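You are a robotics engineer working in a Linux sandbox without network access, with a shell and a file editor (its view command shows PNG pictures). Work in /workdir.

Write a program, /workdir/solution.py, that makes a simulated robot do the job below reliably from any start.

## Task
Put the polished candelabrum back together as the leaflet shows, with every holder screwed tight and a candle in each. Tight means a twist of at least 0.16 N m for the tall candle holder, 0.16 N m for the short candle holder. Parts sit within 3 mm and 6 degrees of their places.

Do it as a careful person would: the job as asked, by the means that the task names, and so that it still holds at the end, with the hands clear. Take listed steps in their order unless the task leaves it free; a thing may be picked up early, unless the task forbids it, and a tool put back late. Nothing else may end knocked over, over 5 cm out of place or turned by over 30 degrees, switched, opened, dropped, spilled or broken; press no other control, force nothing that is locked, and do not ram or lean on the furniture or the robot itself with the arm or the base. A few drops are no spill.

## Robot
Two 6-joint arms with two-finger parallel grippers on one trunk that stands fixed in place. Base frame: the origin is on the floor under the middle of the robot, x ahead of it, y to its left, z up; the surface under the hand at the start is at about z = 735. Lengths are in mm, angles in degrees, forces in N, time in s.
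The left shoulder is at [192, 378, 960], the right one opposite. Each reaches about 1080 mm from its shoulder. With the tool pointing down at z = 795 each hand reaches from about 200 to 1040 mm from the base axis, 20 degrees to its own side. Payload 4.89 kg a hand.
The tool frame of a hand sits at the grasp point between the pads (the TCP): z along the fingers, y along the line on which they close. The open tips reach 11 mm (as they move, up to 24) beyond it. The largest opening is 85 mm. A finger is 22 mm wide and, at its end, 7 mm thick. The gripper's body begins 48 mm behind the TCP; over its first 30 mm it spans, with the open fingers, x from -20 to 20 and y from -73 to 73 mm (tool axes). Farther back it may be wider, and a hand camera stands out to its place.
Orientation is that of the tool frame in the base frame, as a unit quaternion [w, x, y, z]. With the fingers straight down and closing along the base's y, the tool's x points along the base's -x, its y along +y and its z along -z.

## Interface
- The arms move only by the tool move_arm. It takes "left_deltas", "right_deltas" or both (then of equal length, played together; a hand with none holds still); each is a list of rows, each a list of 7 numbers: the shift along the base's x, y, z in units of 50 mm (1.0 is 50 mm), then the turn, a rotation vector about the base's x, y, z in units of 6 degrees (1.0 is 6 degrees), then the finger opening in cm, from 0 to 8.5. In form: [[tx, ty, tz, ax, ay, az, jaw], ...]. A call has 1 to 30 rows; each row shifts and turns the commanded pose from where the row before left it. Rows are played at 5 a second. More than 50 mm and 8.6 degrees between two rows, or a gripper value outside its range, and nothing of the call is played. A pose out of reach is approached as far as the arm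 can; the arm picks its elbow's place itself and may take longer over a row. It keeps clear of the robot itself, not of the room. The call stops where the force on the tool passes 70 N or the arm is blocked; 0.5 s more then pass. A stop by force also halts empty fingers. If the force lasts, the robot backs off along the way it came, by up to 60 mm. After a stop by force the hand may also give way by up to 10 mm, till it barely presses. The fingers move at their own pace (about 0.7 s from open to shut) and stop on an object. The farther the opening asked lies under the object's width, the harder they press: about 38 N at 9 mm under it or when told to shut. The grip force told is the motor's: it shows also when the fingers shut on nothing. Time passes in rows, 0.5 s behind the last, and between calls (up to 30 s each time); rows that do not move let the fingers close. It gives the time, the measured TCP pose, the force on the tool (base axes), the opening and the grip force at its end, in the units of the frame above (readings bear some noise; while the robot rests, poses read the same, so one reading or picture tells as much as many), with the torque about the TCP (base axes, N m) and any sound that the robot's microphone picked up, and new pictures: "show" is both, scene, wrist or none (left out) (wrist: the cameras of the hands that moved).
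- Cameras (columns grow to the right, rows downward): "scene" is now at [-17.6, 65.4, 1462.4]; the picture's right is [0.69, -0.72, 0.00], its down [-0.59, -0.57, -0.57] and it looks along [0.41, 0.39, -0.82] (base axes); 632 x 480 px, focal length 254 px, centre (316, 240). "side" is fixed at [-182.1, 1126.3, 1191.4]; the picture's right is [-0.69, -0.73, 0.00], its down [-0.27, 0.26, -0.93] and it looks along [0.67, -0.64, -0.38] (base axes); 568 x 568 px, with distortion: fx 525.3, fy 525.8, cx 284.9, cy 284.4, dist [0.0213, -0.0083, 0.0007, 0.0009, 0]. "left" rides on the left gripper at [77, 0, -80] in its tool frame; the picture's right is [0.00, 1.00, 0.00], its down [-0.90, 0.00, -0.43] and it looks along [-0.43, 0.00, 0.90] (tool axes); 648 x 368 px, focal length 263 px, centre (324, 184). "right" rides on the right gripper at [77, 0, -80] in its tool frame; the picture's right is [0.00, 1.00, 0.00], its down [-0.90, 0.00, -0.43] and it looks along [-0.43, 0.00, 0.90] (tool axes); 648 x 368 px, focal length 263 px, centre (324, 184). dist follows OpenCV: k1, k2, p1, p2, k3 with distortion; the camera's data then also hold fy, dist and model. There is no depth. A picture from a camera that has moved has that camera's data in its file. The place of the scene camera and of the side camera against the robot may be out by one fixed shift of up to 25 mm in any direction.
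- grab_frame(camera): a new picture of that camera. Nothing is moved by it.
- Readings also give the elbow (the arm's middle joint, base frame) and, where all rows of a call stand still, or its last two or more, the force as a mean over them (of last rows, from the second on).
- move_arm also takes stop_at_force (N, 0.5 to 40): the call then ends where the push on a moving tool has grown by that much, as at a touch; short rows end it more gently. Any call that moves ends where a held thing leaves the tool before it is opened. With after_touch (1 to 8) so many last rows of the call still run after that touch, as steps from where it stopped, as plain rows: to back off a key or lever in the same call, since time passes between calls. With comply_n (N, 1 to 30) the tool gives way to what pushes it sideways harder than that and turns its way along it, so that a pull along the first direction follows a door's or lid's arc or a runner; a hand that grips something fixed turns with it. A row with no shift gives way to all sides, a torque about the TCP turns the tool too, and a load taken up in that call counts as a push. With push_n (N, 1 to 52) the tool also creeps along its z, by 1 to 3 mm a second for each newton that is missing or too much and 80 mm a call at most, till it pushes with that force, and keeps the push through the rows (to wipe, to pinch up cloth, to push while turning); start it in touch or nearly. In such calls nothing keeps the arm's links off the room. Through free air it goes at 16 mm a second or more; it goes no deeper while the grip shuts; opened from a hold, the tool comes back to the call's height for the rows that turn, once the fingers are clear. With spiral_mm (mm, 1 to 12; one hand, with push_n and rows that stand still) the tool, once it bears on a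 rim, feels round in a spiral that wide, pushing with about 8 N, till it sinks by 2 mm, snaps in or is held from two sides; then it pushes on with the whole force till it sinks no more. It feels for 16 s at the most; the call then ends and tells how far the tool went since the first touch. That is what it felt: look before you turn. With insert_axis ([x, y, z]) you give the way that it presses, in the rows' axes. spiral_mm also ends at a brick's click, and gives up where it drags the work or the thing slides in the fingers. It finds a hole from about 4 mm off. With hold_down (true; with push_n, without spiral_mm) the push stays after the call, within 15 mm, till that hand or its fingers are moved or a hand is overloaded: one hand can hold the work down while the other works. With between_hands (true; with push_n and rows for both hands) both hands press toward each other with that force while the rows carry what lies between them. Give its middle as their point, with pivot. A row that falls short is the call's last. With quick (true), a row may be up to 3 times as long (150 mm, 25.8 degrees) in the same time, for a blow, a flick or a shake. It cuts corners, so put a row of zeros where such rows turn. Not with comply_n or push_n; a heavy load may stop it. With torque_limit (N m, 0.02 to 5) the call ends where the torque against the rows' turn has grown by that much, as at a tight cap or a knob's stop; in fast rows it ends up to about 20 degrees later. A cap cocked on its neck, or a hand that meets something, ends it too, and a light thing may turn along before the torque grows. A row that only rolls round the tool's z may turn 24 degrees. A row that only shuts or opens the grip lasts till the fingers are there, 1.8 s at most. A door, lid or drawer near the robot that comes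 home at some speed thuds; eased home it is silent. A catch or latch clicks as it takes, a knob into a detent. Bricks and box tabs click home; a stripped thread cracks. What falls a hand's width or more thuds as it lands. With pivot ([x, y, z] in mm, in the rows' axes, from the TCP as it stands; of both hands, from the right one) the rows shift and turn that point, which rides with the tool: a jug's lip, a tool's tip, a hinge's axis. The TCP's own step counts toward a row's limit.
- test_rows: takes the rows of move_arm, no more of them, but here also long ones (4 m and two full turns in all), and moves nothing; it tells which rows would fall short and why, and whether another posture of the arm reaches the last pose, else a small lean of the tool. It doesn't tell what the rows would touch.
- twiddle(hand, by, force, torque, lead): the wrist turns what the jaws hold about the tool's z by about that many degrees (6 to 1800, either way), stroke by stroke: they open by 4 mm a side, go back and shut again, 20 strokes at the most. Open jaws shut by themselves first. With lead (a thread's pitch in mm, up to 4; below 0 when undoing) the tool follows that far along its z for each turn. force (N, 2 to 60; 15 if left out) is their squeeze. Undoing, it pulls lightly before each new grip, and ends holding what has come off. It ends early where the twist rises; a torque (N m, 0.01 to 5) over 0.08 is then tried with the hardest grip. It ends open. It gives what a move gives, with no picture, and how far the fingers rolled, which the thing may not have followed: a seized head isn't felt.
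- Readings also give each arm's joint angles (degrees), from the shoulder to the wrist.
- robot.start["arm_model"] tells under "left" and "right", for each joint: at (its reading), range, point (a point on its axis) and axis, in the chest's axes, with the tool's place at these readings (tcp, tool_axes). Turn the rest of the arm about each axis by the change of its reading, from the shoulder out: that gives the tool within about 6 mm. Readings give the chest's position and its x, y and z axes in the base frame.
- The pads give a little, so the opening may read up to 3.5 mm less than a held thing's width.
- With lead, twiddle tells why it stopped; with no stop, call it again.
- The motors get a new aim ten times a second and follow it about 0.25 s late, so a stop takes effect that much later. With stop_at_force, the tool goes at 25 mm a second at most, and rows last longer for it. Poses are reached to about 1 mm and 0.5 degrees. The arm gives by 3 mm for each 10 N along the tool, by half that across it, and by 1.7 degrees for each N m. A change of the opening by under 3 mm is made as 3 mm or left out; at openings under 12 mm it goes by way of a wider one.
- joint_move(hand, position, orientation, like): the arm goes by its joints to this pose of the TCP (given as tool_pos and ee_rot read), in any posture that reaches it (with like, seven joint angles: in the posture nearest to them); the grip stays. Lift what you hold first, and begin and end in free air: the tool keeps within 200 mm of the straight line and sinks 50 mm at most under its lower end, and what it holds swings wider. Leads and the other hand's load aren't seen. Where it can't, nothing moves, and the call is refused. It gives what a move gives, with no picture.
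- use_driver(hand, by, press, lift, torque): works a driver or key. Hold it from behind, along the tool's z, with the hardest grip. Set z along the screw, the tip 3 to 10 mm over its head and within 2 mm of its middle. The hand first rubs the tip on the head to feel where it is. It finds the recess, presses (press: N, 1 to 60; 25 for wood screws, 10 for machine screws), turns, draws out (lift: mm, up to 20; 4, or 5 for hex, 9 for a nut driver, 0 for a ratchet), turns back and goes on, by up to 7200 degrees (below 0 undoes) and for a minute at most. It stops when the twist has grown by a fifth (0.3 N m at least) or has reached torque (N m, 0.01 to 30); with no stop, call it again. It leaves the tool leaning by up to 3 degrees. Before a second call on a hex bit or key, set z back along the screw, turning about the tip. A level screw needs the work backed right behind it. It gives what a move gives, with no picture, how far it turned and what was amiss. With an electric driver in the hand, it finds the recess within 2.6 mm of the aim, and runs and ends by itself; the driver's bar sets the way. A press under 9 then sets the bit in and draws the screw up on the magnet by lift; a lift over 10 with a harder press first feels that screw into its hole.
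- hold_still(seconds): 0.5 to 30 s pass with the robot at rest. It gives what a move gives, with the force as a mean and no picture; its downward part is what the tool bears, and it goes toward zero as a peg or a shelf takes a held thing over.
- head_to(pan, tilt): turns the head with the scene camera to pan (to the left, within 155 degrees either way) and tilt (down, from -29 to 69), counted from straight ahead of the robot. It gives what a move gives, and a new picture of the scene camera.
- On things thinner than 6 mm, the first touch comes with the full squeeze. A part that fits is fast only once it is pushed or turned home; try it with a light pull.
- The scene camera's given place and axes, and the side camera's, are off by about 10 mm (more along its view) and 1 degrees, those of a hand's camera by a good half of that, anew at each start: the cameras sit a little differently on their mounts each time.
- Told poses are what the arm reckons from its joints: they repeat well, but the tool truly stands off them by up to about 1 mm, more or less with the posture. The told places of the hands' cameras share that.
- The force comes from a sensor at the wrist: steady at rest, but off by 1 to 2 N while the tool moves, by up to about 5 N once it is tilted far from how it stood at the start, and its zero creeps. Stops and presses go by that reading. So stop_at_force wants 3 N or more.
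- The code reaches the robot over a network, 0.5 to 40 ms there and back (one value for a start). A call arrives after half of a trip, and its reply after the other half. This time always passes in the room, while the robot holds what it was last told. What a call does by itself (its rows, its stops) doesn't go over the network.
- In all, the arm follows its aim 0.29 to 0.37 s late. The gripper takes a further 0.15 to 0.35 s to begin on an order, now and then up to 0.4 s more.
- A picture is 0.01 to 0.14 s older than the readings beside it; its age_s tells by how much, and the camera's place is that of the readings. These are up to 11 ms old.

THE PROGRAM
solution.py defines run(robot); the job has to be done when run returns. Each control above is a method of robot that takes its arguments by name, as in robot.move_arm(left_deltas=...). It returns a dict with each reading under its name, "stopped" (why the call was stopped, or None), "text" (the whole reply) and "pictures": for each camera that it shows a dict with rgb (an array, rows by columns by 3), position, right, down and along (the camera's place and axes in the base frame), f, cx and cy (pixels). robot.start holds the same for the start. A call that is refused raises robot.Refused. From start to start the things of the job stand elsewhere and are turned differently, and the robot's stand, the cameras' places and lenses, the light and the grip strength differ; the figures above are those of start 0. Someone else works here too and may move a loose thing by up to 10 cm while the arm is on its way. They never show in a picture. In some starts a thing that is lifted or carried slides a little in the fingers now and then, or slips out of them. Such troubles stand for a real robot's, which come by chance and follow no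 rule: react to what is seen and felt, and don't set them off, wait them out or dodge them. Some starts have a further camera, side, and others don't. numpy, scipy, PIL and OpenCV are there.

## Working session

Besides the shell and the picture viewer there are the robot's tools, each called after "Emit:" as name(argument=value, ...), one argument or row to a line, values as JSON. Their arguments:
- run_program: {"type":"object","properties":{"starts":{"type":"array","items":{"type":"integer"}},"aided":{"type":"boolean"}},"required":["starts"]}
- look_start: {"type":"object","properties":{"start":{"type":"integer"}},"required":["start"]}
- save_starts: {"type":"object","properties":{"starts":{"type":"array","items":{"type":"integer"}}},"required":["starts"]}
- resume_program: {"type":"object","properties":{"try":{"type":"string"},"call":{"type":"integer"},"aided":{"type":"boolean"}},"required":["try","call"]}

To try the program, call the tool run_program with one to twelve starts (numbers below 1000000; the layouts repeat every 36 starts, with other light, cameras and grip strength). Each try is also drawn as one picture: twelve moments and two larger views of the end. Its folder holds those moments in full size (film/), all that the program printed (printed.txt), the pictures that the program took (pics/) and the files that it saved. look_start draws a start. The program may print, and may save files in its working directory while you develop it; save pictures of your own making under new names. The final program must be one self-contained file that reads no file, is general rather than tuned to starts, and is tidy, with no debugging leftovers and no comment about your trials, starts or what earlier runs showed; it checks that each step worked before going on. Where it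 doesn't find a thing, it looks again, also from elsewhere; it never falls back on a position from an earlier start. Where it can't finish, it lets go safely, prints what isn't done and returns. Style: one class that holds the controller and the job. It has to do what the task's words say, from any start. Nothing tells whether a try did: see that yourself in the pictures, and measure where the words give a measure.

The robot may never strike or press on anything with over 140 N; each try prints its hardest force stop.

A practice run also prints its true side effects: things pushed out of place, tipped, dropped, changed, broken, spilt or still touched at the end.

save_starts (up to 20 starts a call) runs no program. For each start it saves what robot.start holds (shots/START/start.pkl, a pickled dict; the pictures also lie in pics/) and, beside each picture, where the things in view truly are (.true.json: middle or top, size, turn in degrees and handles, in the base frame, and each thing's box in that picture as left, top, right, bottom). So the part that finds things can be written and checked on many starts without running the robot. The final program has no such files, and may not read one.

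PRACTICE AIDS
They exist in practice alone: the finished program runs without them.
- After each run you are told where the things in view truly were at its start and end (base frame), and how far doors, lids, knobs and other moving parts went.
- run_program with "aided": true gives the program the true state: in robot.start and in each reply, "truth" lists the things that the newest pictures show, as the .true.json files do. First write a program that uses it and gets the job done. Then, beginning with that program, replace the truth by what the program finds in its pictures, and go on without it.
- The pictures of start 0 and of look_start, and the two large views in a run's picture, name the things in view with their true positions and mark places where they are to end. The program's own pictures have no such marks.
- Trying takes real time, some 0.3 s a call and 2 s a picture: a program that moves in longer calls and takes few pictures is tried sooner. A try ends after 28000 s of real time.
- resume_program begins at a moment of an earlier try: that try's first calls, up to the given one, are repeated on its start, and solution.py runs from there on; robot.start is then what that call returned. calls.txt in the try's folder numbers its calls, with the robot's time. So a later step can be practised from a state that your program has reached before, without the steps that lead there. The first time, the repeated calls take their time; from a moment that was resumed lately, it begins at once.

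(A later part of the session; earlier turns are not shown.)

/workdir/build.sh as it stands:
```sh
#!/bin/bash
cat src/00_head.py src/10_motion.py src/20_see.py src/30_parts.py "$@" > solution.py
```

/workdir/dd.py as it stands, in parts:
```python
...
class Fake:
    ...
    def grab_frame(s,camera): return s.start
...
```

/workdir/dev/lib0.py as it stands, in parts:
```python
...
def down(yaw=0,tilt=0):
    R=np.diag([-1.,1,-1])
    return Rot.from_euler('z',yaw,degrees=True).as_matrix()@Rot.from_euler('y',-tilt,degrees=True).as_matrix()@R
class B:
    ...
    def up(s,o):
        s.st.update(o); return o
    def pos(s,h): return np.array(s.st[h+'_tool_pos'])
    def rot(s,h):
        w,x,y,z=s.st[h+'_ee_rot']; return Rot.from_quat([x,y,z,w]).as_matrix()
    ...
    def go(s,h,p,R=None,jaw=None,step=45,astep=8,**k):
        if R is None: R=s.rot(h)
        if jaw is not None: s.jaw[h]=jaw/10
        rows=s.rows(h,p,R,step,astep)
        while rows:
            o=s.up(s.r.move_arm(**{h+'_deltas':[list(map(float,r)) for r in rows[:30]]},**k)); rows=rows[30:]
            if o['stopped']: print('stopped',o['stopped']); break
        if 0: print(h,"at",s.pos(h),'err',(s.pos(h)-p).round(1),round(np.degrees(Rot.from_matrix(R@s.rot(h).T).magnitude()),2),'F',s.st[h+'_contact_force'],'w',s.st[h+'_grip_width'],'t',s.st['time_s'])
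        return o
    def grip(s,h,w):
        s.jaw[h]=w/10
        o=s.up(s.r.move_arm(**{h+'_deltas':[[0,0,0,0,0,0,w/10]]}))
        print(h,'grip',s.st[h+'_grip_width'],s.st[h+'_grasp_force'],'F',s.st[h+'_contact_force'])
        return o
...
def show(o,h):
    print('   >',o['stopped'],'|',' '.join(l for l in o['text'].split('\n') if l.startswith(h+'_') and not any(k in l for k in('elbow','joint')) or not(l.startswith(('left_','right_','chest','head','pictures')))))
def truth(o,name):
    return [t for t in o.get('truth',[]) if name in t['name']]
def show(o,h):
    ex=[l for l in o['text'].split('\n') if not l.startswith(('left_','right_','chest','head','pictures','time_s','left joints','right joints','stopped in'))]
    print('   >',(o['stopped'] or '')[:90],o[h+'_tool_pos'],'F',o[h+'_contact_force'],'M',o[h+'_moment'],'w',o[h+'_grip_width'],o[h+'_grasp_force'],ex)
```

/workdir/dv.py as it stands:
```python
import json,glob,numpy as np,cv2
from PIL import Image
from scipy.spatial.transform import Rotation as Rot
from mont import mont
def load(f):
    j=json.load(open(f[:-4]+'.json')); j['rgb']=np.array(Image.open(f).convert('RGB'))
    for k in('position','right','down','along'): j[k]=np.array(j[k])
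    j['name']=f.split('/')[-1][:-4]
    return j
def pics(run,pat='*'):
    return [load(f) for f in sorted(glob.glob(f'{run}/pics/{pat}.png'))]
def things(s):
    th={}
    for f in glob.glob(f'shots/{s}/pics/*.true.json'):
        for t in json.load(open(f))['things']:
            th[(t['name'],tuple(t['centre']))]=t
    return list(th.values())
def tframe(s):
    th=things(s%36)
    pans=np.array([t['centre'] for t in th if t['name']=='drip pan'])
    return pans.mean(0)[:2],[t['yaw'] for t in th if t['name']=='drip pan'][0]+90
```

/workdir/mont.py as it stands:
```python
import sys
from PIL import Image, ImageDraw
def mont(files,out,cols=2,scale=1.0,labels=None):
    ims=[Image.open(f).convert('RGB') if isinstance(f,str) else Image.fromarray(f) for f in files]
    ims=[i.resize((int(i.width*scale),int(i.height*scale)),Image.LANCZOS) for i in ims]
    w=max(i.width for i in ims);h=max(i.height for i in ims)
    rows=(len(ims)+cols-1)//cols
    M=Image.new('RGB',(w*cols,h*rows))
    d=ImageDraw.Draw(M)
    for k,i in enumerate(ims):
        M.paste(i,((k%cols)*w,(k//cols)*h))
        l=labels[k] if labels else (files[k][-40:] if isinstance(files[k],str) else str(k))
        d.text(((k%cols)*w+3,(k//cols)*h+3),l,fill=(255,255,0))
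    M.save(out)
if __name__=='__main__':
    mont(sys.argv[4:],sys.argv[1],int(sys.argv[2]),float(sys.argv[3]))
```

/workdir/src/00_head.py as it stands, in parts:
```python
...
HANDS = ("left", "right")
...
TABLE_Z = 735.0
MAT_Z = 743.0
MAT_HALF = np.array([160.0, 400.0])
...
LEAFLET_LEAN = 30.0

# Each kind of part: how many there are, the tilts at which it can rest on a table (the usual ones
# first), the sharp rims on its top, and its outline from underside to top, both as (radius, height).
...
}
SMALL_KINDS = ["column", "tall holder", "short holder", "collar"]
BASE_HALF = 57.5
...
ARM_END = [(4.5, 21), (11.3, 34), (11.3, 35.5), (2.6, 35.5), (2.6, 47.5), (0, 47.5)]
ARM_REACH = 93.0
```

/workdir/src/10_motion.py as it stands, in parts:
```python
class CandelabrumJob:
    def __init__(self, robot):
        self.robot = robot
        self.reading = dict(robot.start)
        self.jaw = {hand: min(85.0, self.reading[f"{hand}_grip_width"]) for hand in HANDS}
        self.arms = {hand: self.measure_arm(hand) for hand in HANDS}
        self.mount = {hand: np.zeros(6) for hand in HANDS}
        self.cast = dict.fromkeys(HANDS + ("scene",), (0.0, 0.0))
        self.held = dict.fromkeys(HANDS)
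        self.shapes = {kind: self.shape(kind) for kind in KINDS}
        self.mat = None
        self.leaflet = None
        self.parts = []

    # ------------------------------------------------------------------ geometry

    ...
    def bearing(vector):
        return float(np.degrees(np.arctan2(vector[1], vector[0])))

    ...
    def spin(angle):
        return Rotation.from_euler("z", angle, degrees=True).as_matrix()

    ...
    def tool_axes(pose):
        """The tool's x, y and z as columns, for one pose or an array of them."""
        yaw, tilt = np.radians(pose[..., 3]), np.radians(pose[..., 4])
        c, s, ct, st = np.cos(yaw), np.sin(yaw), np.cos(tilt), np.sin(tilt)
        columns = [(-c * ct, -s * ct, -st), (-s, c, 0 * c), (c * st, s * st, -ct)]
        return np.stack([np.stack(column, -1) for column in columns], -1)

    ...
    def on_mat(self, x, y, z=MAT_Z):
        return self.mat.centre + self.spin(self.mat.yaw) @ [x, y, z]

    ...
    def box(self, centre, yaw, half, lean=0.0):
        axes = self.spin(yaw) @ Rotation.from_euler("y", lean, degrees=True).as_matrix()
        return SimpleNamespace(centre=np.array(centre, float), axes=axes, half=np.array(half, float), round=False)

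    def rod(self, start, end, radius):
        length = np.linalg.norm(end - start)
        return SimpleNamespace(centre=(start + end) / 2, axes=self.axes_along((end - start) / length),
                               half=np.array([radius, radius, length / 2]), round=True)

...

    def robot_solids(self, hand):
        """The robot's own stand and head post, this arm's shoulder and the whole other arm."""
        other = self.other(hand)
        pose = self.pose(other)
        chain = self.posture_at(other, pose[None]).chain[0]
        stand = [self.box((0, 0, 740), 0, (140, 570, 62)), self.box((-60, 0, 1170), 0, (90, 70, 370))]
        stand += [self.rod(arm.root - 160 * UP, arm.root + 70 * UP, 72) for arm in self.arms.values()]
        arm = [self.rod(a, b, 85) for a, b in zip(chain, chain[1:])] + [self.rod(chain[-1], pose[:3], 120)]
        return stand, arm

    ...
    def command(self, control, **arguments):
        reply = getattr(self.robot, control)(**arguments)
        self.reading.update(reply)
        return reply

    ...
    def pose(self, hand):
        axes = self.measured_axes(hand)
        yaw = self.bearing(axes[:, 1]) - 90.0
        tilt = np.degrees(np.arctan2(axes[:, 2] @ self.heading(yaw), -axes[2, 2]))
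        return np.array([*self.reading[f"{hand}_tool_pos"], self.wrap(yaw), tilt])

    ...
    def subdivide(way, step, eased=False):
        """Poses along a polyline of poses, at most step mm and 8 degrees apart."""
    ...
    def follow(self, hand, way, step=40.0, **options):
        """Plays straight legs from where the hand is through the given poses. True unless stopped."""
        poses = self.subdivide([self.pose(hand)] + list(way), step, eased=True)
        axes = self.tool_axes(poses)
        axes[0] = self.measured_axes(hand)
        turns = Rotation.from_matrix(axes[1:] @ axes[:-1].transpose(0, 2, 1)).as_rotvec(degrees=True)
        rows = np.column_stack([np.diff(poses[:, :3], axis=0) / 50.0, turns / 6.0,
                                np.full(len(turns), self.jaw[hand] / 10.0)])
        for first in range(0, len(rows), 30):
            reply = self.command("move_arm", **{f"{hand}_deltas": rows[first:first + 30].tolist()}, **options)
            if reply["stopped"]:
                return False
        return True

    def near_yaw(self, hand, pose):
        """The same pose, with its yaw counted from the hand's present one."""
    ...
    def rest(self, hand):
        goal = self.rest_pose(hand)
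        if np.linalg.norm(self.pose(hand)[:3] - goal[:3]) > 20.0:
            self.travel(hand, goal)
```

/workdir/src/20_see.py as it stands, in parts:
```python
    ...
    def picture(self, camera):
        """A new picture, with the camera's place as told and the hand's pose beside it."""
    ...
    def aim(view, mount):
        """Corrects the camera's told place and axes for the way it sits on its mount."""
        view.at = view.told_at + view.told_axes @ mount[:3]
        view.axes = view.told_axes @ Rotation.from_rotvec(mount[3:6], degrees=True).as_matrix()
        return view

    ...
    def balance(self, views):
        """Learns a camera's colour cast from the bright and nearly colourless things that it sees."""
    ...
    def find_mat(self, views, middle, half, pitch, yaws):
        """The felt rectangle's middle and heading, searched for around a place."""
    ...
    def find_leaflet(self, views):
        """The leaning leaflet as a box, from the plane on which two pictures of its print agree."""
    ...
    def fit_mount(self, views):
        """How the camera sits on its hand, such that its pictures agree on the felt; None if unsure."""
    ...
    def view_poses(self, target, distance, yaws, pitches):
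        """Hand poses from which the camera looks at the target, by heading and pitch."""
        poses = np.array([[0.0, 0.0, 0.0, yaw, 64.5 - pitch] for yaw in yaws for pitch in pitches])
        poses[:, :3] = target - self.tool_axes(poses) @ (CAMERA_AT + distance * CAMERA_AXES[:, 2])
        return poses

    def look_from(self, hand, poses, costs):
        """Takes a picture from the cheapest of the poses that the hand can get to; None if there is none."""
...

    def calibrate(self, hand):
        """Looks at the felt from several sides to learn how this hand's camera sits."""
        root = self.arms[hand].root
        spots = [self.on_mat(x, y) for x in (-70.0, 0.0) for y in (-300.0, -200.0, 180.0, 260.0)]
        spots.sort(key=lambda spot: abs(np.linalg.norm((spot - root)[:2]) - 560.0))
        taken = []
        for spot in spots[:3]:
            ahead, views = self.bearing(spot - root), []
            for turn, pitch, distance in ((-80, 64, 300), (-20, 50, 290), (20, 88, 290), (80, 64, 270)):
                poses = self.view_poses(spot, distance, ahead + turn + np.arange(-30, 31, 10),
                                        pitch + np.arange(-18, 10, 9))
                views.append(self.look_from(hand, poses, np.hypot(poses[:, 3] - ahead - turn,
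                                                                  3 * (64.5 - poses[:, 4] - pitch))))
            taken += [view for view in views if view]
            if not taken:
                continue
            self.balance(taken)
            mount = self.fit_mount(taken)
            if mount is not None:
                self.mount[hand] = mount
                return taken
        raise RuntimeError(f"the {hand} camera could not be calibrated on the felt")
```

Emit:
resume_program(
  try="013_start5",
  call=88,
  aided=true,
)

```text
start 5: the program ran to its end; ended at 312 s after 73 calls; force stops 0; side effects: none; picture: runs/017_start5/film.png
truly, at the start (base frame, mm): fluted column middle [564.0, 11.0, 772.0], turned 80.0 degrees; round collar middle [920.0, -220.0, 745.0], turned 63.0 degrees; candelabrum branch middle [824.0, 207.0, 766.0], turned 104.0 degrees; drip pan middle [585.0, -238.0, 758.0], turned -90.0 degrees; drip pan middle [585.0, -323.0, 758.0], turned -90.0 degrees; drip pan middle [670.0, -238.0, 758.0], turned -90.0 degrees; drip pan middle [670.0, -323.0, 758.0], turned -90.0 degrees; ivory candle middle [800.0, -153.0, 793.0], turned -90.0 degrees; ivory candle middle [800.0, -213.0, 793.0], turned -90.0 degrees; ivory candle middle [800.0, -273.0, 793.0], turned -90.0 degrees; ivory candle middle [800.0, -333.0, 793.0], turned -90.0 degrees; ivory candle middle [800.0, -393.0, 793.0], turned -90.0 degrees; tall candle holder middle [586.0, -153.0, 757.0], turned -123.0 degrees; short candle holder middle [624.0, 99.0, 758.0], turned 81.0 degrees; short candle holder middle [637.0, 254.0, 758.0], turned 151.0 degrees; short candle holder middle [583.0, 332.0, 758.0], turned -121.0 degrees
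truly, at the end (base frame, mm): fluted column middle [675.0, -54.0, 802.0], turned 79.0 degrees; round collar middle [676.0, -53.0, 841.0], turned 64.0 degrees; candelabrum branch middle [675.0, -54.0, 858.0], turned 90.0 degrees; drip pan middle [582.0, -53.0, 876.0], turned -90.0 degrees; drip pan middle [585.0, -323.0, 758.0], turned -90.0 degrees; drip pan middle [670.0, -238.0, 758.0], turned -90.0 degrees; drip pan middle [670.0, -323.0, 758.0], turned -90.0 degrees; ivory candle middle [800.0, -153.0, 793.0], turned -90.0 degrees; ivory candle middle [800.0, -213.0, 793.0], turned -90.0 degrees; ivory candle middle [800.0, -273.0, 793.0], turned -90.0 degrees; ivory candle middle [800.0, -333.0, 793.0], turned -90.0 degrees; ivory candle middle [800.0, -393.0, 793.0], turned -90.0 degrees; tall candle holder middle [675.0, -53.0, 901.0], turned -143.0 degrees; short candle holder middle [624.0, 99.0, 758.0], turned 81.0 degrees; short candle holder middle [637.0, 253.0, 758.0], turned 151.0 degrees; short candle holder middle [583.0, 332.0, 758.0], turned -121.0 degrees
right grip 49.7 20.6 F [-0.3, -0.1, 0.8]
  off (0, 0) at [0.2 0.3] end [ 4.0e-01 -7.0e-01  8.9e+02] F [ 0.4 -0.3  1.3] True
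  off (1, 0) at [ 1.  -0.4] end [1.1e+00 3.0e-01 8.9e+02] F [-0.7 -0.3  1.2] True
  off (2, 0) at [2.5 0.3] end [2.70e+00 4.00e-01 9.01e+02] F [ 0.   0.  -1.1] True
  off (3, 0) at [ 2.8 -0.7] end [ 2.900e+00 -3.000e-01  9.007e+02] F [-0.4  0.7 -1.1] True
  off (-1, 0) at [-1.1  0.4] end [-6.00e-01 -2.00e-01  9.01e+02] F [1.  0.3 0. ] True
  off (-2, 0) at [-1.7  1. ] end [-1.600e+00 -2.000e-01  9.018e+02] F [0.1 0.2 0. ] True
  off (-3, 0) at [-3.8 -0.2] end [-3.00e+00 -3.00e-01  9.01e+02] F [ 0.  -0.4 -0.3] True
  off (0, 1) at [0.2 0.8] end [6.000e-01 8.000e-01 8.893e+02] F [-0.2  0.2  0.6] True
  off (0, 2) at [0.6 2.5] end [2.000e-01 2.400e+00 9.006e+02] F [ 1.2 -0.1 -0.2] True
  off (0, 3) at [-0.8  3.5] end [1.000e-01 3.700e+00 9.005e+02] F [ 0.3 -0.2  0.6] True
  off (0, -1) at [ 0.1 -1.8] end [ 3.000e-01 -4.000e-01  8.887e+02] F [-0.2 -0.7  1.6] True
  off (0, -2) at [-0.8 -1.8] end [-3.000e-01 -1.900e+00  9.001e+02] F [0.9 0.6 0.1] True
  off (0, -3) at [ 0.3 -3.6] end [-6.000e-01 -3.600e+00  9.004e+02] F [-0.1 -0.2  1. ] True
   > stopped in row 1 (right hand): the force on the tool changed by as much as was asked; the  [581.9, -53.1, 899.0] F [-0.4, -0.3, 0.3] M [0.03, -0.06, 0.0] w 49.7 20.5 []
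right grip 61.7 0.1 F [-0.6, -0.3, 0.2]
   T pan [([582.0, -53.0, 876.0], -90.0, 0), ([585.0, -323.0, 758.0], -90.0, 0), ([670.0, -238.0, 758.0], -90.0, 0), ([670.0, -323.0, 758.0], -90.0, 0)]
   T branch [([675.0, -54.0, 858.0], 90.0, 0)]
[{'name': 'short candle holder', 'centre': [624.0, 99.0, 758.0], 'size': [31.0, 31.0, 38.0], 'yaw': 81.0, 'tilt': 87, 'foot_top_z': [737.0, 778.0]}, {'name': 'short candle holder', 'centre': [637.0, 253.0, 758.0], 'size': [31.0, 31.0, 38.0], 'yaw': 151.0, 'tilt': 87, 'foot_top_z': [738.0, 777.0]}, {'name': 'short candle holder', 'centre': [583.0, 332.0, 758.0], 'size': [31.0, 31.0, 38.0], 'yaw': -121.0, 'tilt': 87, 'foot_top_z': [738.0, 777.0]}]
```

```bash
cd /workdir && cat > dev/e11.py <<'EOF'
np.set_printoptions(precision=2,suppress=True)
def tr(robot,h,*names):
    o=robot.grab_frame(camera=h)
    for n in names: print('   T',n,[(t['centre'],t.get('yaw'),t.get('tilt')) for t in truth(o,n)])
def run(robot):
    b=B(robot); S=np.array([582.3,-53.5])
    h='right'
    b.go(h,b.pos(h)+[0,0,60]); b.go(h,[585,-238,980],down(90));b.go(h,[585,-238,980],down(0),jaw=70)
    b.go(h,[585,-238,840]); b.go(h,[585,-238,773],step=20); b.grip(h,44)
    b.go(h,[585,-238,930]); b.go(h,[*S,930])
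    def rel(d,**k):
        o=b.up(robot.move_arm(right_deltas=[[*map(float,np.array(d)/50),0,0,0,4.4]],**k)); return o
    p0=b.pos(h); c=np.zeros(3); print(p0)
    for d in [(0,0,0),(0,0,0),(.3,0,0),(.3,0,0),(.3,0,0),(-.9,0,0),(0,1,0),(0,-1,0),(0,0,5),(0,0,-5),(0,0,5),(0,0,-5),(5,0,0),(-5,0,0),(0,0,0),(30,0,0),(-30,0,0),(0,0,0)]:
        rel(d); c+=d; print(d,b.pos(h)-p0-c,np.degrees(Rot.from_matrix(b.rot(h)@down(0).T).as_rotvec()))
    for d in [(0,0),(2,0),(0,-3),(-3,2),(1.5,1.5)]:
        p=S+d; b.go(h,[*p,914]); b.go(h,[*p,905]); t0=b.st['time_s']
        o=b.up(robot.move_arm(right_deltas=[[0,0,0,0,0,0,4.4]]*3,push_n=8,spiral_mm=5)); print(d,round(b.st['time_s']-t0,1)); show(o,h); print(o['stopped']); tr(robot,h,'branch')
        b.go(h,b.pos(h)+[0,0,25],step=8)
EOF
cat dev/lib0.py dev/e11.py | sed "s/if o\['stopped'\]: print('stopped',o\['stopped'\]); break/if o['stopped']: break/" > solution.py
```

```text
(no output)
```

Emit:
resume_program(
  try="013_start5",
  call=88,
  aided=true,
)

```text
start 5: the program ran to its end; ended at 301 s after 51 calls; force stops 0; side effects: drip pan is still touched; picture: runs/018_start5/film.png
truly, at the start (base frame, mm): fluted column middle [564.0, 11.0, 772.0], turned 80.0 degrees; round collar middle [920.0, -220.0, 745.0], turned 63.0 degrees; candelabrum branch middle [824.0, 207.0, 766.0], turned 104.0 degrees; drip pan middle [585.0, -238.0, 758.0], turned -90.0 degrees; drip pan middle [585.0, -323.0, 758.0], turned -90.0 degrees; drip pan middle [670.0, -238.0, 758.0], turned -90.0 degrees; drip pan middle [670.0, -323.0, 758.0], turned -90.0 degrees; ivory candle middle [800.0, -153.0, 793.0], turned -90.0 degrees; ivory candle middle [800.0, -213.0, 793.0], turned -90.0 degrees;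 ivory candle middle [800.0, -273.0, 793.0], turned -90.0 degrees; ivory candle middle [800.0, -333.0, 793.0], turned -90.0 degrees; ivory candle middle [800.0, -393.0, 793.0], turned -90.0 degrees; tall candle holder middle [586.0, -153.0, 757.0], turned -123.0 degrees; short candle holder middle [624.0, 99.0, 758.0], turned 81.0 degrees; short candle holder middle [637.0, 254.0, 758.0], turned 151.0 degrees; short candle holder middle [583.0, 332.0, 758.0], turned -121.0 degrees
truly, at the end (base frame, mm): fluted column middle [672.0, -55.0, 802.0], turned 78.0 degrees; round collar middle [673.0, -55.0, 841.0], turned 63.0 degrees; candelabrum branch middle [672.0, -55.0, 858.0], turned 89.0 degrees; drip pan middle [581.0, -53.0, 902.0], turned -91.0 degrees; drip pan middle [585.0, -323.0, 758.0], turned -90.0 degrees; drip pan middle [670.0, -238.0, 758.0], turned -90.0 degrees; drip pan middle [670.0, -323.0, 758.0], turned -90.0 degrees; ivory candle middle [800.0, -153.0, 793.0], turned -90.0 degrees; ivory candle middle [800.0, -213.0, 793.0], turned -90.0 degrees; ivory candle middle [800.0, -273.0, 793.0], turned -90.0 degrees; ivory candle middle [800.0, -333.0, 793.0], turned -90.0 degrees; ivory candle middle [800.0, -393.0, 793.0], turned -90.0 degrees; tall candle holder middle [672.0, -55.0, 901.0], turned -144.0 degrees; short candle holder middle [624.0, 99.0, 758.0], turned 81.0 degrees; short candle holder middle [637.0, 253.0, 758.0], turned 151.0 degrees; short candle holder middle [583.0, 332.0, 758.0], turned -121.0 degrees
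.11  0.11]
(0, 0, 5) [-0.2 -0.1  0. ] [-0.23  0.11  0.11]
(0, 0, -5) [ 0.  -0.2  0.4] [-0.23  0.11  0.11]
(5, 0, 0) [0.  0.2 0.4] [-0.23  0.11  0.11]
(-5, 0, 0) [ 0.3 -0.1  0. ] [-0.23  0.11  0.11]
(0, 0, 0) [ 0.4 -0.2  0. ] [-0.23  0.11  0.11]
(30, 0, 0) [-0.3 -0.2  0.3] [-0.23  0.23  0.11]
(-30, 0, 0) [ 0.4 -0.3 -0.2] [-0.23  0.11  0.11]
(0, 0, 0) [ 0.5 -0.2 -0.1] [-0.23  0.11  0.11]
(0, 0) 7.8
   > stopped in row 3 (right hand): it sank and bears again, or is held from two sides; the com [579.8, -52.0, 890.0] F [-0.6, 0.1, 0.6] M [0.05, -0.05, 0.01] w 49.7 20.4 ['the right tool went since the first touch: [-2.6, 1.9, -0.8]']
stopped in row 3 (right hand): it sank and bears again, or is held from two sides; the commanded pose is now the measured one
   T branch [([672.0, -55.0, 858.0], 89.0, 0)]
(2, 0) 3.6
   > stopped in row 3 (right hand): it sank and bears again, or is held from two sides; the com [581.5, -53.3, 889.4] F [-0.5, -0.2, 0.7] M [0.04, -0.04, 0.02] w 49.7 20.9 ['the right tool went since the first touch: [-2.5, 1.2, -12.0]']
stopped in row 3 (right hand): it sank and bears again, or is held from two sides; the commanded pose is now the measured one
   T branch [([672.0, -55.0, 858.0], 89.0, 0)]
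(0, -3) 5.0
   > stopped in row 3 (right hand): it sank and bears again, or is held from two sides; the com [581.1, -54.0, 888.6] F [-0.6, 0.2, 1.7] M [0.0, -0.05, 0.02] w 49.7 20.5 ['the right tool went since the first touch: [-0.9, 2.7, -12.5]']
stopped in row 3 (right hand): it sank and bears again, or is held from two sides; the commanded pose is now the measured one
   T branch [([672.0, -55.0, 858.0], 89.0, 0)]
(-3, 2) 3.1
   > stopped in row 3 (right hand): it sank and bears again, or is held from two sides; the com [579.7, -52.4, 888.3] F [-0.2, -0.5, 1.5] M [0.05, -0.02, 0.01] w 49.7 21.6 ['the right tool went since the first touch: [0.1, -0.1, -10.5]']
stopped in row 3 (right hand): it sank and bears again, or is held from two sides; the commanded pose is now the measured one
   T branch [([672.0, -55.0, 858.0], 89.0, 0)]
(1.5, 1.5) 4.4
   > stopped in row 3 (right hand): it sank and bears again, or is held from two sides; the com [582.2, -53.1, 887.4] F [-0.2, 0.1, -0.8] M [0.0, 0.06, 0.02] w 49.7 20.4 ['the right tool went since the first touch: [-2.3, -0.9, -12.2]']
stopped in row 3 (right hand): it sank and bears again, or is held from two sides; the commanded pose is now the measured one
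   T branch [([672.0, -55.0, 858.0], 89.0, 0)]
```

```bash
cd /workdir && head -20 runs/018_start5/printed.txt; ls runs/018_start5/film; python3 -c "
from PIL import Image
im=Image.open('runs/018_start5/film.png'); print(im.size); w,h=im.size; im.crop((0,int(h*.55),w,h)).save('v/a.png')"
```

```text
right grip 49.7 20.6 F [-0.3, 0.3, 0.2]
[581.5 -52.9 929.5]
(0, 0, 0) [ 0.  -0.1 -0.1] [-0.23  0.11  0.11]
(0, 0, 0) [ 0.  -0.2 -0.1] [-0.23  0.11  0.11]
(0.3, 0, 0) [ 0.5  0.  -0.1] [-0.23  0.11  0.11]
(0.3, 0, 0) [ 0.2  0.  -0.1] [-0.23  0.11  0.11]
(0.3, 0, 0) [-0.1  0.  -0.1] [-0.23  0.11  0.11]
(-0.9, 0, 0) [ 0.8  0.  -0.1] [-0.23  0.11  0.11]
(0, 1, 0) [-0.3  0.1 -0.2] [-0.23  0.11  0.11]
(0, -1, 0) [-0.1 -0.1 -0.5] [-0.23  0.11  0.11]
(0, 0, 5) [-0.1 -0.2 -0.3] [-0.23  0.11  0.11]
(0, 0, -5) [-0.2 -0.2 -0.2] [-0.23  0.11  0.11]
(0, 0, 5) [-0.2 -0.1  0. ] [-0.23  0.11  0.11]
(0, 0, -5) [ 0.  -0.2  0.4] [-0.23  0.11  0.11]
(5, 0, 0) [0.  0.2 0.4] [-0.23  0.11  0.11]
(-5, 0, 0) [ 0.3 -0.1  0. ] [-0.23  0.11  0.11]
(0, 0, 0) [ 0.4 -0.2  0. ] [-0.23  0.11  0.11]
(30, 0, 0) [-0.3 -0.2  0.3] [-0.23  0.23  0.11]
(-30, 0, 0) [ 0.4 -0.3 -0.2] [-0.23  0.11  0.11]
(0, 0, 0) [ 0.5 -0.2 -0.1] [-0.23  0.11  0.11]
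00_119s.png
01_185s.png
02_185s.png
03_232s.png
04_245s.png
05_245s.png
06_258s.png
07_258s.png
08_273s.png
09_287s.png
10_287s.png
11_301s.png
(1280, 1000)
```

View /workdir/v/a.png

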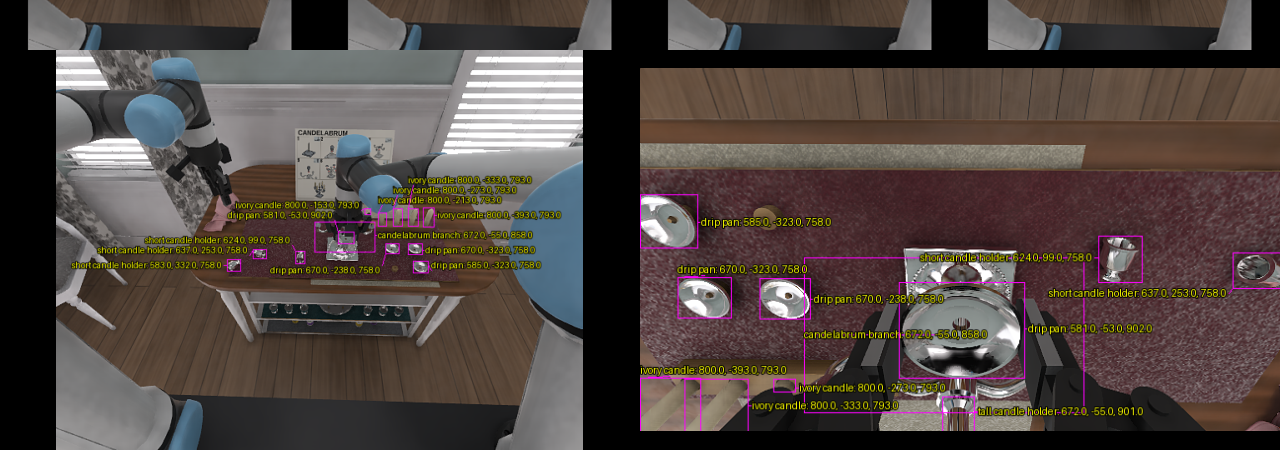

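```bash
cd /workdir && ls runs/017_start5/pics | grep png | tail -8; python3 -c "
from dv import *
P=pics('runs/017_start5','*right*')[-3:]
mont([p['rgb'][::-1,::-1] for p in P[1:]]+[cv2.resize(p['rgb'][::-1,::-1][184-92:184+92,324-162:324+162],None,fx=2,fy=2,interpolation=cv2.INTER_CUBIC) for p in P[1:]],'v/a.png',2,1)"
```

```text
111_right.png
121_right.png
182_right.png
184_right.png
186_right.png
189_left.png
```

View /workdir/v/a.png

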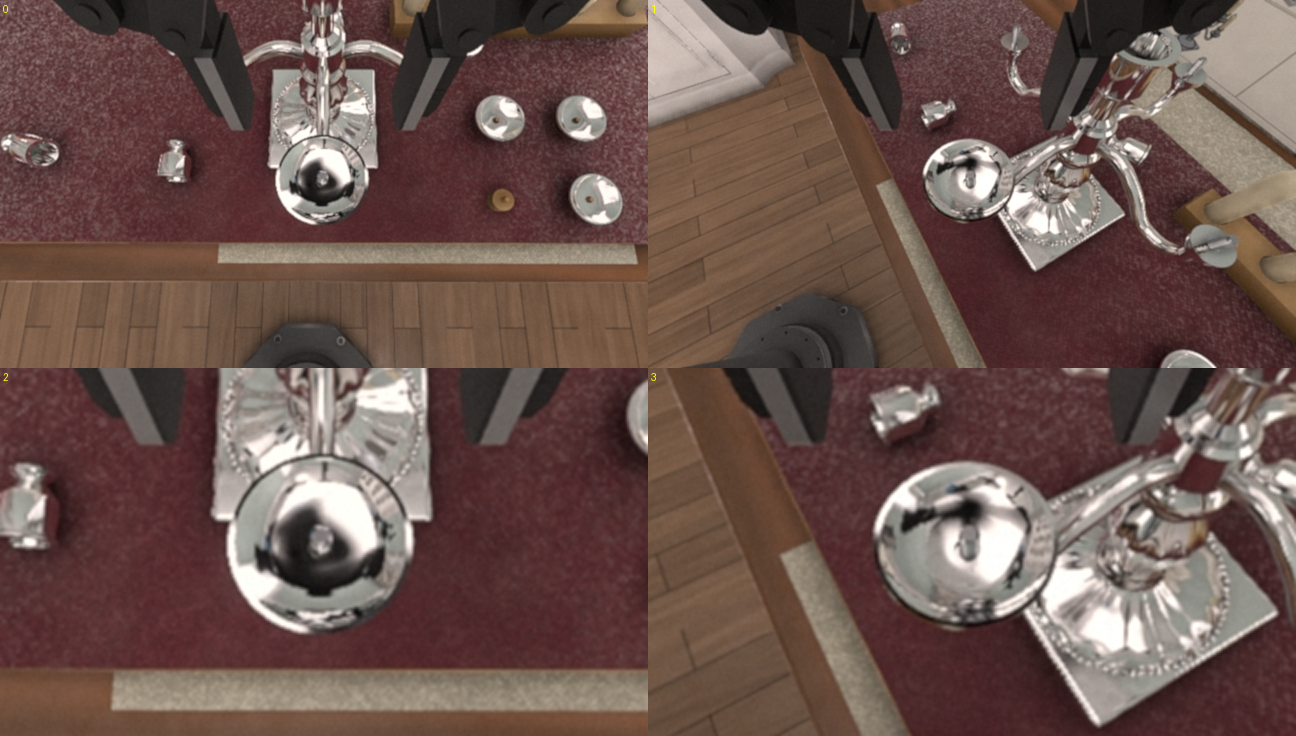

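```bash
cd /workdir && python3 - <<'EOF'
s=open('src/00_head.py').read()
a=s.index('# Each kind of part'); b=s.index('SMALL_KINDS')
s=s[:a]+'''# Each kind of part, in heights above its own foot: how many there are; the tilts at which it can
# rest on a table; the sharp rims on its top and its outline, as (radius, height); the cylinders
# that enclose it, as (radius, bottom, top); and where it is gripped, as (width, height).
CUP = [(14.5, -22), (14.5, -3), (15.8, -2.8), (15.8, 0), (11.6, 0), (11.2, -18), (0, -18)]
KINDS = {
    "base": SimpleNamespace(
        count=1, tilts=(0,), rims=[], grip=None,
        outline=[(53, 6), (50, 10), (36, 17), (24, 24), (15, 30), (5, 30), (5, 126), (2.5, 130), (2.5, 141), (0, 141)],
        body=[(50, 6, 14), (38, 14, 22), (24, 22, 30), (5.5, 30, 130), (2.5, 130, 141)]),
    "branch": SimpleNamespace(
        count=1, tilts=(0,), rims=[(13.8, 41)], grip=(34.0, 29.0),
        outline=[(5, 16), (14, 16), (14, 41), (5, 41)], body=[(14, 16, 41)]),
    "pan": SimpleNamespace(
        count=4, tilts=(0, 180), rims=[(24.9, 10)], grip=(49.7, 9.0),
        outline=[(3.5, 0), (11, 0), (20, 4), (25, 9), (25, 10), (23.5, 10), (19, 5), (11, 1.5), (3.5, 1.5)],
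        body=[(25, 0, 10)]),
    "column": SimpleNamespace(
        count=1, tilts=(0, 81, 180), rims=[(13.1, 58), (6.2, 58)], grip=(40.0, 41.0),
        outline=[(6.2, 0), (14.5, 0), (14.5, 1), (12.5, 7), (17.5, 25), (21, 40), (21, 45), (13.1, 58), (6.2, 58)],
        body=[(16, 0, 20), (21, 20, 58)]),
    "tall holder": SimpleNamespace(
        count=1, tilts=(0, 82, 180), rims=[(15.9, 52), (11.6, 52)], grip=(30.5, 41.0),
        outline=[(2.5, 0), (10, 0), (10, 2.5), (7.3, 4.5), (7.3, 22)] + [(r, 52 + z) for r, z in CUP],
        body=[(10, 0, 25), (16, 25, 52)]),
    "short holder": SimpleNamespace(
        count=4, tilts=(0, 87, 180), rims=[(15.9, 38), (11.6, 38)], grip=(30.5, 27.0),
        outline=[(2.5, 0), (10.5, 0), (10.5, 2.5), (7.3, 7)] + [(r, 38 + z) for r, z in CUP],
        body=[(11, 0, 11), (16, 11, 38)]),
    "collar": SimpleNamespace(
        count=1, tilts=(0, 90), rims=[(12.7, 20), (6.2, 20)], grip=(34.3, 10.0),
        outline=[(6.2, 0), (12.7, 0), (15.5, 4), (17.3, 10), (15.5, 16), (12.7, 19.2), (12.7, 20), (6.2, 20)],
        body=[(17.3, 0, 20)]),
    "candle": SimpleNamespace(
        count=5, tilts=(0, 90), rims=[], grip=(20.9, 58.0),
        outline=[(0, 0), (10.5, 0), (10.5, 86), (7, 95), (0, 100)], body=[(10.5, 0, 100)]),
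}
'''+s[b:]
open('src/00_head.py','w').write(s)

s=open('src/10_motion.py').read()
s=s.replace('''        self.held = dict.fromkeys(HANDS)
''','''        self.held = dict.fromkeys(HANDS)
        self.ordered = dict.fromkeys(HANDS)
        self.calibrated = []
''')
s=s.replace('''        self.leaflet = None
        self.parts = []
''','''        self.leaflet = None
        self.fixtures = []
        self.parts = []
''')
s=s.replace('''        poses = self.subdivide([self.pose(hand)] + list(way), step, eased=True)
        axes = self.tool_axes(poses)
''','''        start, ordered = self.pose(hand), self.ordered[hand]
        if ordered is not None and np.linalg.norm(ordered - start[:3]) < 1.5:
            start[:3] += 0.75 * (ordered - start[:3])
        poses = self.subdivide([start] + list(way), step, eased=True)
        self.ordered[hand] = None
        axes = self.tool_axes(poses)
''')
s=s.replace('''            if reply["stopped"]:
                return False
        return True
''','''            if reply["stopped"]:
                return False
        self.ordered[hand] = poses[-1, :3]
        return True
''')
s=s.replace('''    def robot_solids(self, hand):''','''    def part_solids(self, part):
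        def at(*place):
            return part.foot + part.axes @ place

        solids = [self.rod(at(0, 0, low), at(0, 0, high), radius) for radius, low, high in KINDS[part.kind].body]
        if part.kind == "base":
            solids.append(self.box(at(0, 0, 3), part.yaw, (BASE_HALF, BASE_HALF, 3)))
        if part.kind == "branch":
            for x, y, _ in map(self.heading, (0, 90, 180, 270)):
                solids += [self.rod(at(r0 * x, r0 * y, z0), at(r1 * x, r1 * y, z1), radius)
                           for (r0, z0), (r1, z1), radius in ARM_BODY]
        return solids

    def solids(self, without=None):
        """The table and all that stands on it."""
        solids = [self.box(self.on_mat(100, 0, TABLE_Z - 35), self.mat.yaw, (310, 620, 35)),
                  self.box(self.on_mat(0, 0, TABLE_Z), self.mat.yaw, (*MAT_HALF, MAT_Z - TABLE_Z))]
        solids.append(self.leaflet or self.box(self.on_mat(330, 0, TABLE_Z + 130), self.mat.yaw, (20, 450, 160), LEAFLET_LEAN))
        if not self.parts:
            solids += [self.box(self.on_mat(0, 0, TABLE_Z), self.mat.yaw, (260, 450, 70)),
                       self.box(self.on_mat(0, -150, TABLE_Z), self.mat.yaw, (160, 250, 150))]
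        return solids + self.fixtures + [solid for part in self.parts if part is not without
                                         for solid in self.part_solids(part)]

    def load_balls(self, hand):
        grip = self.held[hand]
        return grip and np.column_stack([grip.hull, np.full(len(grip.hull), 2.0)])

    def robot_solids(self, hand):''')
open('src/10_motion.py','w').write(s)

s=open('src/00_head.py').read()
s=s.replace('ARM_REACH = 93.0','''ARM_BODY = [((13, 25), (38, 25), 6), ((38, 25), (70, 2), 6.5), ((68, 4), (95, 6), 7.5),
            ((93, 8), (93, 35.5), 11.3), ((93, 35.5), (93, 48), 2.6)]
ARM_REACH = 93.0''')
open('src/00_head.py','w').write(s)

s=open('src/20_see.py').read()
a=s.index('    def calibrate')
s=s[:a]+'''    def hands_for(self, place):
        """The hands with a calibrated camera, the one that reaches the place most easily first."""
        return sorted(self.calibrated, key=lambda hand: abs(np.linalg.norm((place - self.arms[hand].root)[:2]) - 520.0))

    def look(self, hands, target, distance, yaw, pitch):
        """A picture of the target by the first hand that can take one, about as asked; else None."""
        for hand in hands:
            farther = (0.0, 35.0, 80.0, 140.0)
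            poses = [self.view_poses(target, distance + more, yaw + np.arange(-180, 180, 15),
                                     np.clip(pitch + np.arange(-27, 19, 9), 20, 90)) for more in farther]
            costs = [np.hypot(some[:, 3] - yaw, 3 * (64.5 - some[:, 4] - pitch)) + more for some, more in zip(poses, farther)]
            view = self.look_from(hand, np.vstack(poses), np.concatenate(costs))
            if view:
                return view
        return None

    def calibrate(self, hand):
        """Looks at the felt from several sides to learn how this hand's camera sits."""
        root = self.arms[hand].root
        spots = [self.on_mat(x, y) for x in (-70.0, 0.0) for y in (-300.0, -200.0, 180.0, 260.0)]
        spots.sort(key=lambda spot: abs(np.linalg.norm((spot - root)[:2]) - 560.0))
        views = []
        for spot in spots[:3]:
            ahead = self.bearing(spot - root)
            for x, y, distance, turn, pitch in ((0, 60, 300, -80, 64), (50, -50, 290, -20, 55), (-20, 0, 230, 0, 72),
                                                (30, 50, 290, 25, 86), (0, -60, 270, 80, 64)):
                target = spot + self.spin(self.mat.yaw) @ [x, y, 0.0]
                views += filter(None, [self.look([hand], target, distance, ahead + turn, pitch)])
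            if views:
                self.balance(views)
                mount = self.fit_mount(views)
                if mount is not None:
                    self.mount[hand] = mount
                    self.calibrated.append(hand)
                    return views
        return []

    def find_table(self):
        """The mat as the head's camera sees it, with the head turned if need be."""
        for pan in (None, 0.0, 45.0, -45.0):
            if pan is not None:
                self.command("head_to", pan=pan, tilt=50.0)
            view = self.picture("scene")
            self.balance([view])
            mat = self.find_mat([view], np.array([500.0, 0.0, 0.0]), 1100.0, 6.0, np.arange(-90.0, 90.0, 1.5))
            self.note('scene mat', mat.centre.round(), mat.yaw, round(mat.score, 2))  #DEV
            if mat.score > 0.0:
                return mat
        raise RuntimeError("the mat is not in sight")

    def overview(self, turn):
        """Pictures that cover the table from above."""
        views = []
        for x, y in ((-90, -240), (170, -220), (170, 20), (-90, 20), (-90, 290), (110, 290)):
            target = self.on_mat(x, y)
            views.append(self.look(self.hands_for(target), target, 310.0, self.mat.yaw + turn, 72.0))
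        return list(filter(None, views))

    def survey(self):
        """Finds the mat, calibrates the hands' cameras on it, then finds the leaflet and the parts."""
        self.mat = self.find_table()
        for hand in HANDS:
            self.rest(hand)
        self.mat = self.find_table()
        views = [view for hand in HANDS for view in self.calibrate(hand)]
        if not views:
            raise RuntimeError("neither camera could be calibrated on the felt")
        views += self.overview(0.0)
        for hand in self.calibrated:
            own = [view for view in views if view.camera == hand]
            self.balance(own)
            mount = self.fit_mount(own)
            self.mount[hand] = self.mount[hand] if mount is None else mount
            for view in own:
                self.aim(view, self.mount[hand])
        self.mat = self.find_mat(views, self.mat.centre, 520.0, 1.0, self.mat.yaw + np.arange(-4.0, 4.1, 0.25))
        for turn in (25.0, 10.0):
            sides = [self.look(self.hands_for(self.on_mat(0, 220 * side)), self.on_mat(260, 130 * side, 790),
                               400.0, self.mat.yaw - turn * side, 35.0) for side in (1, -1)]
            self.leaflet = all(sides) and self.find_leaflet(sides) or None
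            if self.leaflet:
                break
        self.dev_views = views, sides  #DEV
        return views
'''
open('src/20_see.py','w').write(s)
EOF
cat > dev/collect.py <<'EOF'

    def note(self,*a): print(f"[{self.reading['time_s']:.0f}]",*a)
    def collect(self):
        import pickle
        truth={(t['name'],tuple(t['centre'])):t for t in self.robot.start['truth']}
        self.survey()
        V={'wide':self.dev_views[0],'leaf':self.dev_views[1]}
        V['cast']=self.cast;V['mount']=self.mount;V['mat']=self.mat;V['truth']=list(truth.values())
        def pack(v):
            if isinstance(v,SimpleNamespace) and hasattr(v,'rgb'): v.rgb=cv2.imencode('.png',v.rgb)[1]; v.maps={}
            elif isinstance(v,(list,tuple)): [pack(a) for a in v]
        pack(list(V.values()))
        pickle.dump(V,open('survey.pkl','wb'))
def run(robot):
    CandelabrumJob(robot).collect()
EOF
./build.sh dev/collect.py; python3 -c "import dd"; df -h /workdir | tail -1
```

```text
/dev/vda        252G  2.3G   79G   3% /
```

Emit:
run_program(
  starts=[0,12],
  aided=true,
)

```text
start 0: the program ran to its end; ended at 78 s after 42 calls; force stops 0; side effects: none; picture: runs/019_start0/film.png
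truly, at the start (base frame, mm): fluted column middle [310.0, 513.0, 772.0], turned -16.0 degrees; round collar middle [312.0, 369.0, 753.0], turned 10.0 degrees; candelabrum branch middle [495.0, 722.0, 766.0], turned -45.0 degrees; drip pan middle [335.0, 262.0, 758.0], turned -90.0 degrees; drip pan middle [335.0, 177.0, 758.0], turned -90.0 degrees; drip pan middle [420.0, 262.0, 758.0], turned -90.0 degrees; drip pan middle [420.0, 177.0, 758.0], turned -90.0 degrees; ivory candle middle [550.0, 347.0, 793.0], turned -90.0 degrees; ivory candle middle [550.0, 287.0, 793.0], turned -90.0 degrees; ivory candle middle [550.0, 227.0, 793.0], turned -90.0 degrees; ivory candle middle [550.0, 167.0, 793.0], turned -90.0 degrees; ivory candle middle [550.0, 107.0, 793.0], turned -90.0 degrees; tall candle holder middle [669.0, 240.0, 749.0], turned 140.0 degrees; short candle holder middle [335.0, 637.0, 762.0], turned 0.0 degrees; short candle holder middle [304.0, 839.0, 758.0], turned -170.0 degrees; short candle holder middle [335.0, 787.0, 762.0], turned 0.0 degrees
truly, at the end (base frame, mm): fluted column middle [310.0, 513.0, 772.0], turned -16.0 degrees; round collar middle [312.0, 369.0, 753.0], turned 10.0 degrees; candelabrum branch middle [495.0, 722.0, 766.0], turned -45.0 degrees; drip pan middle [335.0, 262.0, 758.0], turned -90.0 degrees; drip pan middle [335.0, 177.0, 758.0], turned -90.0 degrees; drip pan middle [420.0, 262.0, 758.0], turned -90.0 degrees; drip pan middle [420.0, 177.0, 758.0], turned -90.0 degrees; ivory candle middle [550.0, 347.0, 793.0], turned -90.0 degrees; ivory candle middle [550.0, 287.0, 793.0], turned -90.0 degrees; ivory candle middle [550.0, 227.0, 793.0], turned -90.0 degrees; ivory candle middle [550.0, 167.0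, 793.0], turned -90.0 degrees; ivory candle middle [550.0, 107.0, 793.0], turned -90.0 degrees; tall candle holder middle [669.0, 240.0, 749.0], turned 140.0 degrees; short candle holder middle [335.0, 637.0, 762.0], turned 0.0 degrees; short candle holder middle [304.0, 839.0, 758.0], turned -170.0 degrees; short candle holder middle [335.0, 787.0, 762.0], turned 0.0 degrees
[0] scene mat [426. 409.   0.] 1.5 0.16
[7] scene mat [426. 409.   0.] 1.5 0.19
[24] mount [ -1.46   3.63 -12.59   0.56   0.39  -0.17] pairs 9 n 327 res 0.08
[45] mount [ 0.55 -1.33 -1.43  0.29 -0.49 -0.43] pairs 10 n 338 res 0.16
[69] mount [ -2.12   3.65 -12.48   0.56   0.52  -0.05] pairs 21 n 644 res 0.13
[69] mount [ 0.72 -1.47 -1.59  0.26 -0.52 -0.45] pairs 15 n 543 res 0.16

start 12: the program ran to its end; ended at 86 s after 44 calls; force stops 0; side effects: none; picture: runs/019_start12/film.png
truly, at the start (base frame, mm): fluted column middle [638.0, 44.0, 764.0], turned 9.0 degrees; round collar middle [720.0, 71.0, 753.0], turned 158.0 degrees; candelabrum branch middle [1008.0, 125.0, 766.0], turned 44.0 degrees; drip pan middle [599.0, -87.0, 758.0], turned -135.0 degrees; drip pan middle [539.0, -147.0, 758.0], turned -135.0 degrees; drip pan middle [659.0, -147.0, 758.0], turned -135.0 degrees; drip pan middle [599.0, -207.0, 758.0], turned -135.0 degrees; ivory candle middle [811.0, -179.0, 793.0], turned -135.0 degrees; ivory candle middle [769.0, -221.0, 793.0], turned -135.0 degrees; ivory candle middle [726.0, -263.0, 793.0], turned -135.0 degrees; ivory candle middle [684.0, -306.0, 793.0], turned -135.0 degrees; ivory candle middle [641.0, -348.0, 793.0], turned -135.0 degrees; tall candle holder middle [1023.0, -132.0, 749.0], turned 170.0 degrees; short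 candle holder middle [866.0, 217.0, 758.0], turned 127.0 degrees; short candle holder middle [1019.0, 323.0, 755.0], turned 61.0 degrees; short candle holder middle [970.0, 285.0, 762.0], turned -45.0 degrees
truly, at the end (base frame, mm): fluted column middle [638.0, 44.0, 764.0], turned 9.0 degrees; round collar middle [720.0, 71.0, 753.0], turned 158.0 degrees; candelabrum branch middle [1008.0, 125.0, 766.0], turned 44.0 degrees; drip pan middle [599.0, -87.0, 758.0], turned -135.0 degrees; drip pan middle [539.0, -147.0, 758.0], turned -135.0 degrees; drip pan middle [659.0, -147.0, 758.0], turned -135.0 degrees; drip pan middle [599.0, -207.0, 758.0], turned -135.0 degrees; ivory candle middle [811.0, -179.0, 793.0], turned -135.0 degrees; ivory candle middle [769.0, -221.0, 793.0], turned -135.0 degrees; ivory candle middle [726.0, -263.0, 793.0], turned -135.0 degrees; ivory candle middle [684.0, -306.0, 793.0], turned -135.0 degrees; ivory candle middle [641.0, -348.0, 793.0], turned -135.0 degrees; tall candle holder middle [1023.0, -132.0, 749.0], turned 170.0 degrees; short candle holder middle [866.0, 217.0, 758.0], turned 127.0 degrees; short candle holder middle [1019.0, 323.0, 755.0], turned 61.0 degrees; short candle holder middle [970.0, 285.0, 762.0], turned -45.0 degrees
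[0] scene mat [835.  -0.   0.] -45.0 0.36
[7] scene mat [835.  -0.   0.] -45.0 0.4
[23] mount [-3.58  1.5  -2.24  0.2  -0.62  0.1 ] pairs 9 n 378 res 0.09
[47] mount [-3.35 -3.4  -2.83 -0.3  -0.25 -0.11] pairs 10 n 369 res 0.21
[71] mount [-3.69  1.58 -2.21  0.22 -0.6   0.08] pairs 13 n 476 res 0.1
[71] mount [-2.89 -3.48 -2.38 -0.32 -0.33 -0.13] pairs 22 n 740 res 0.18
```

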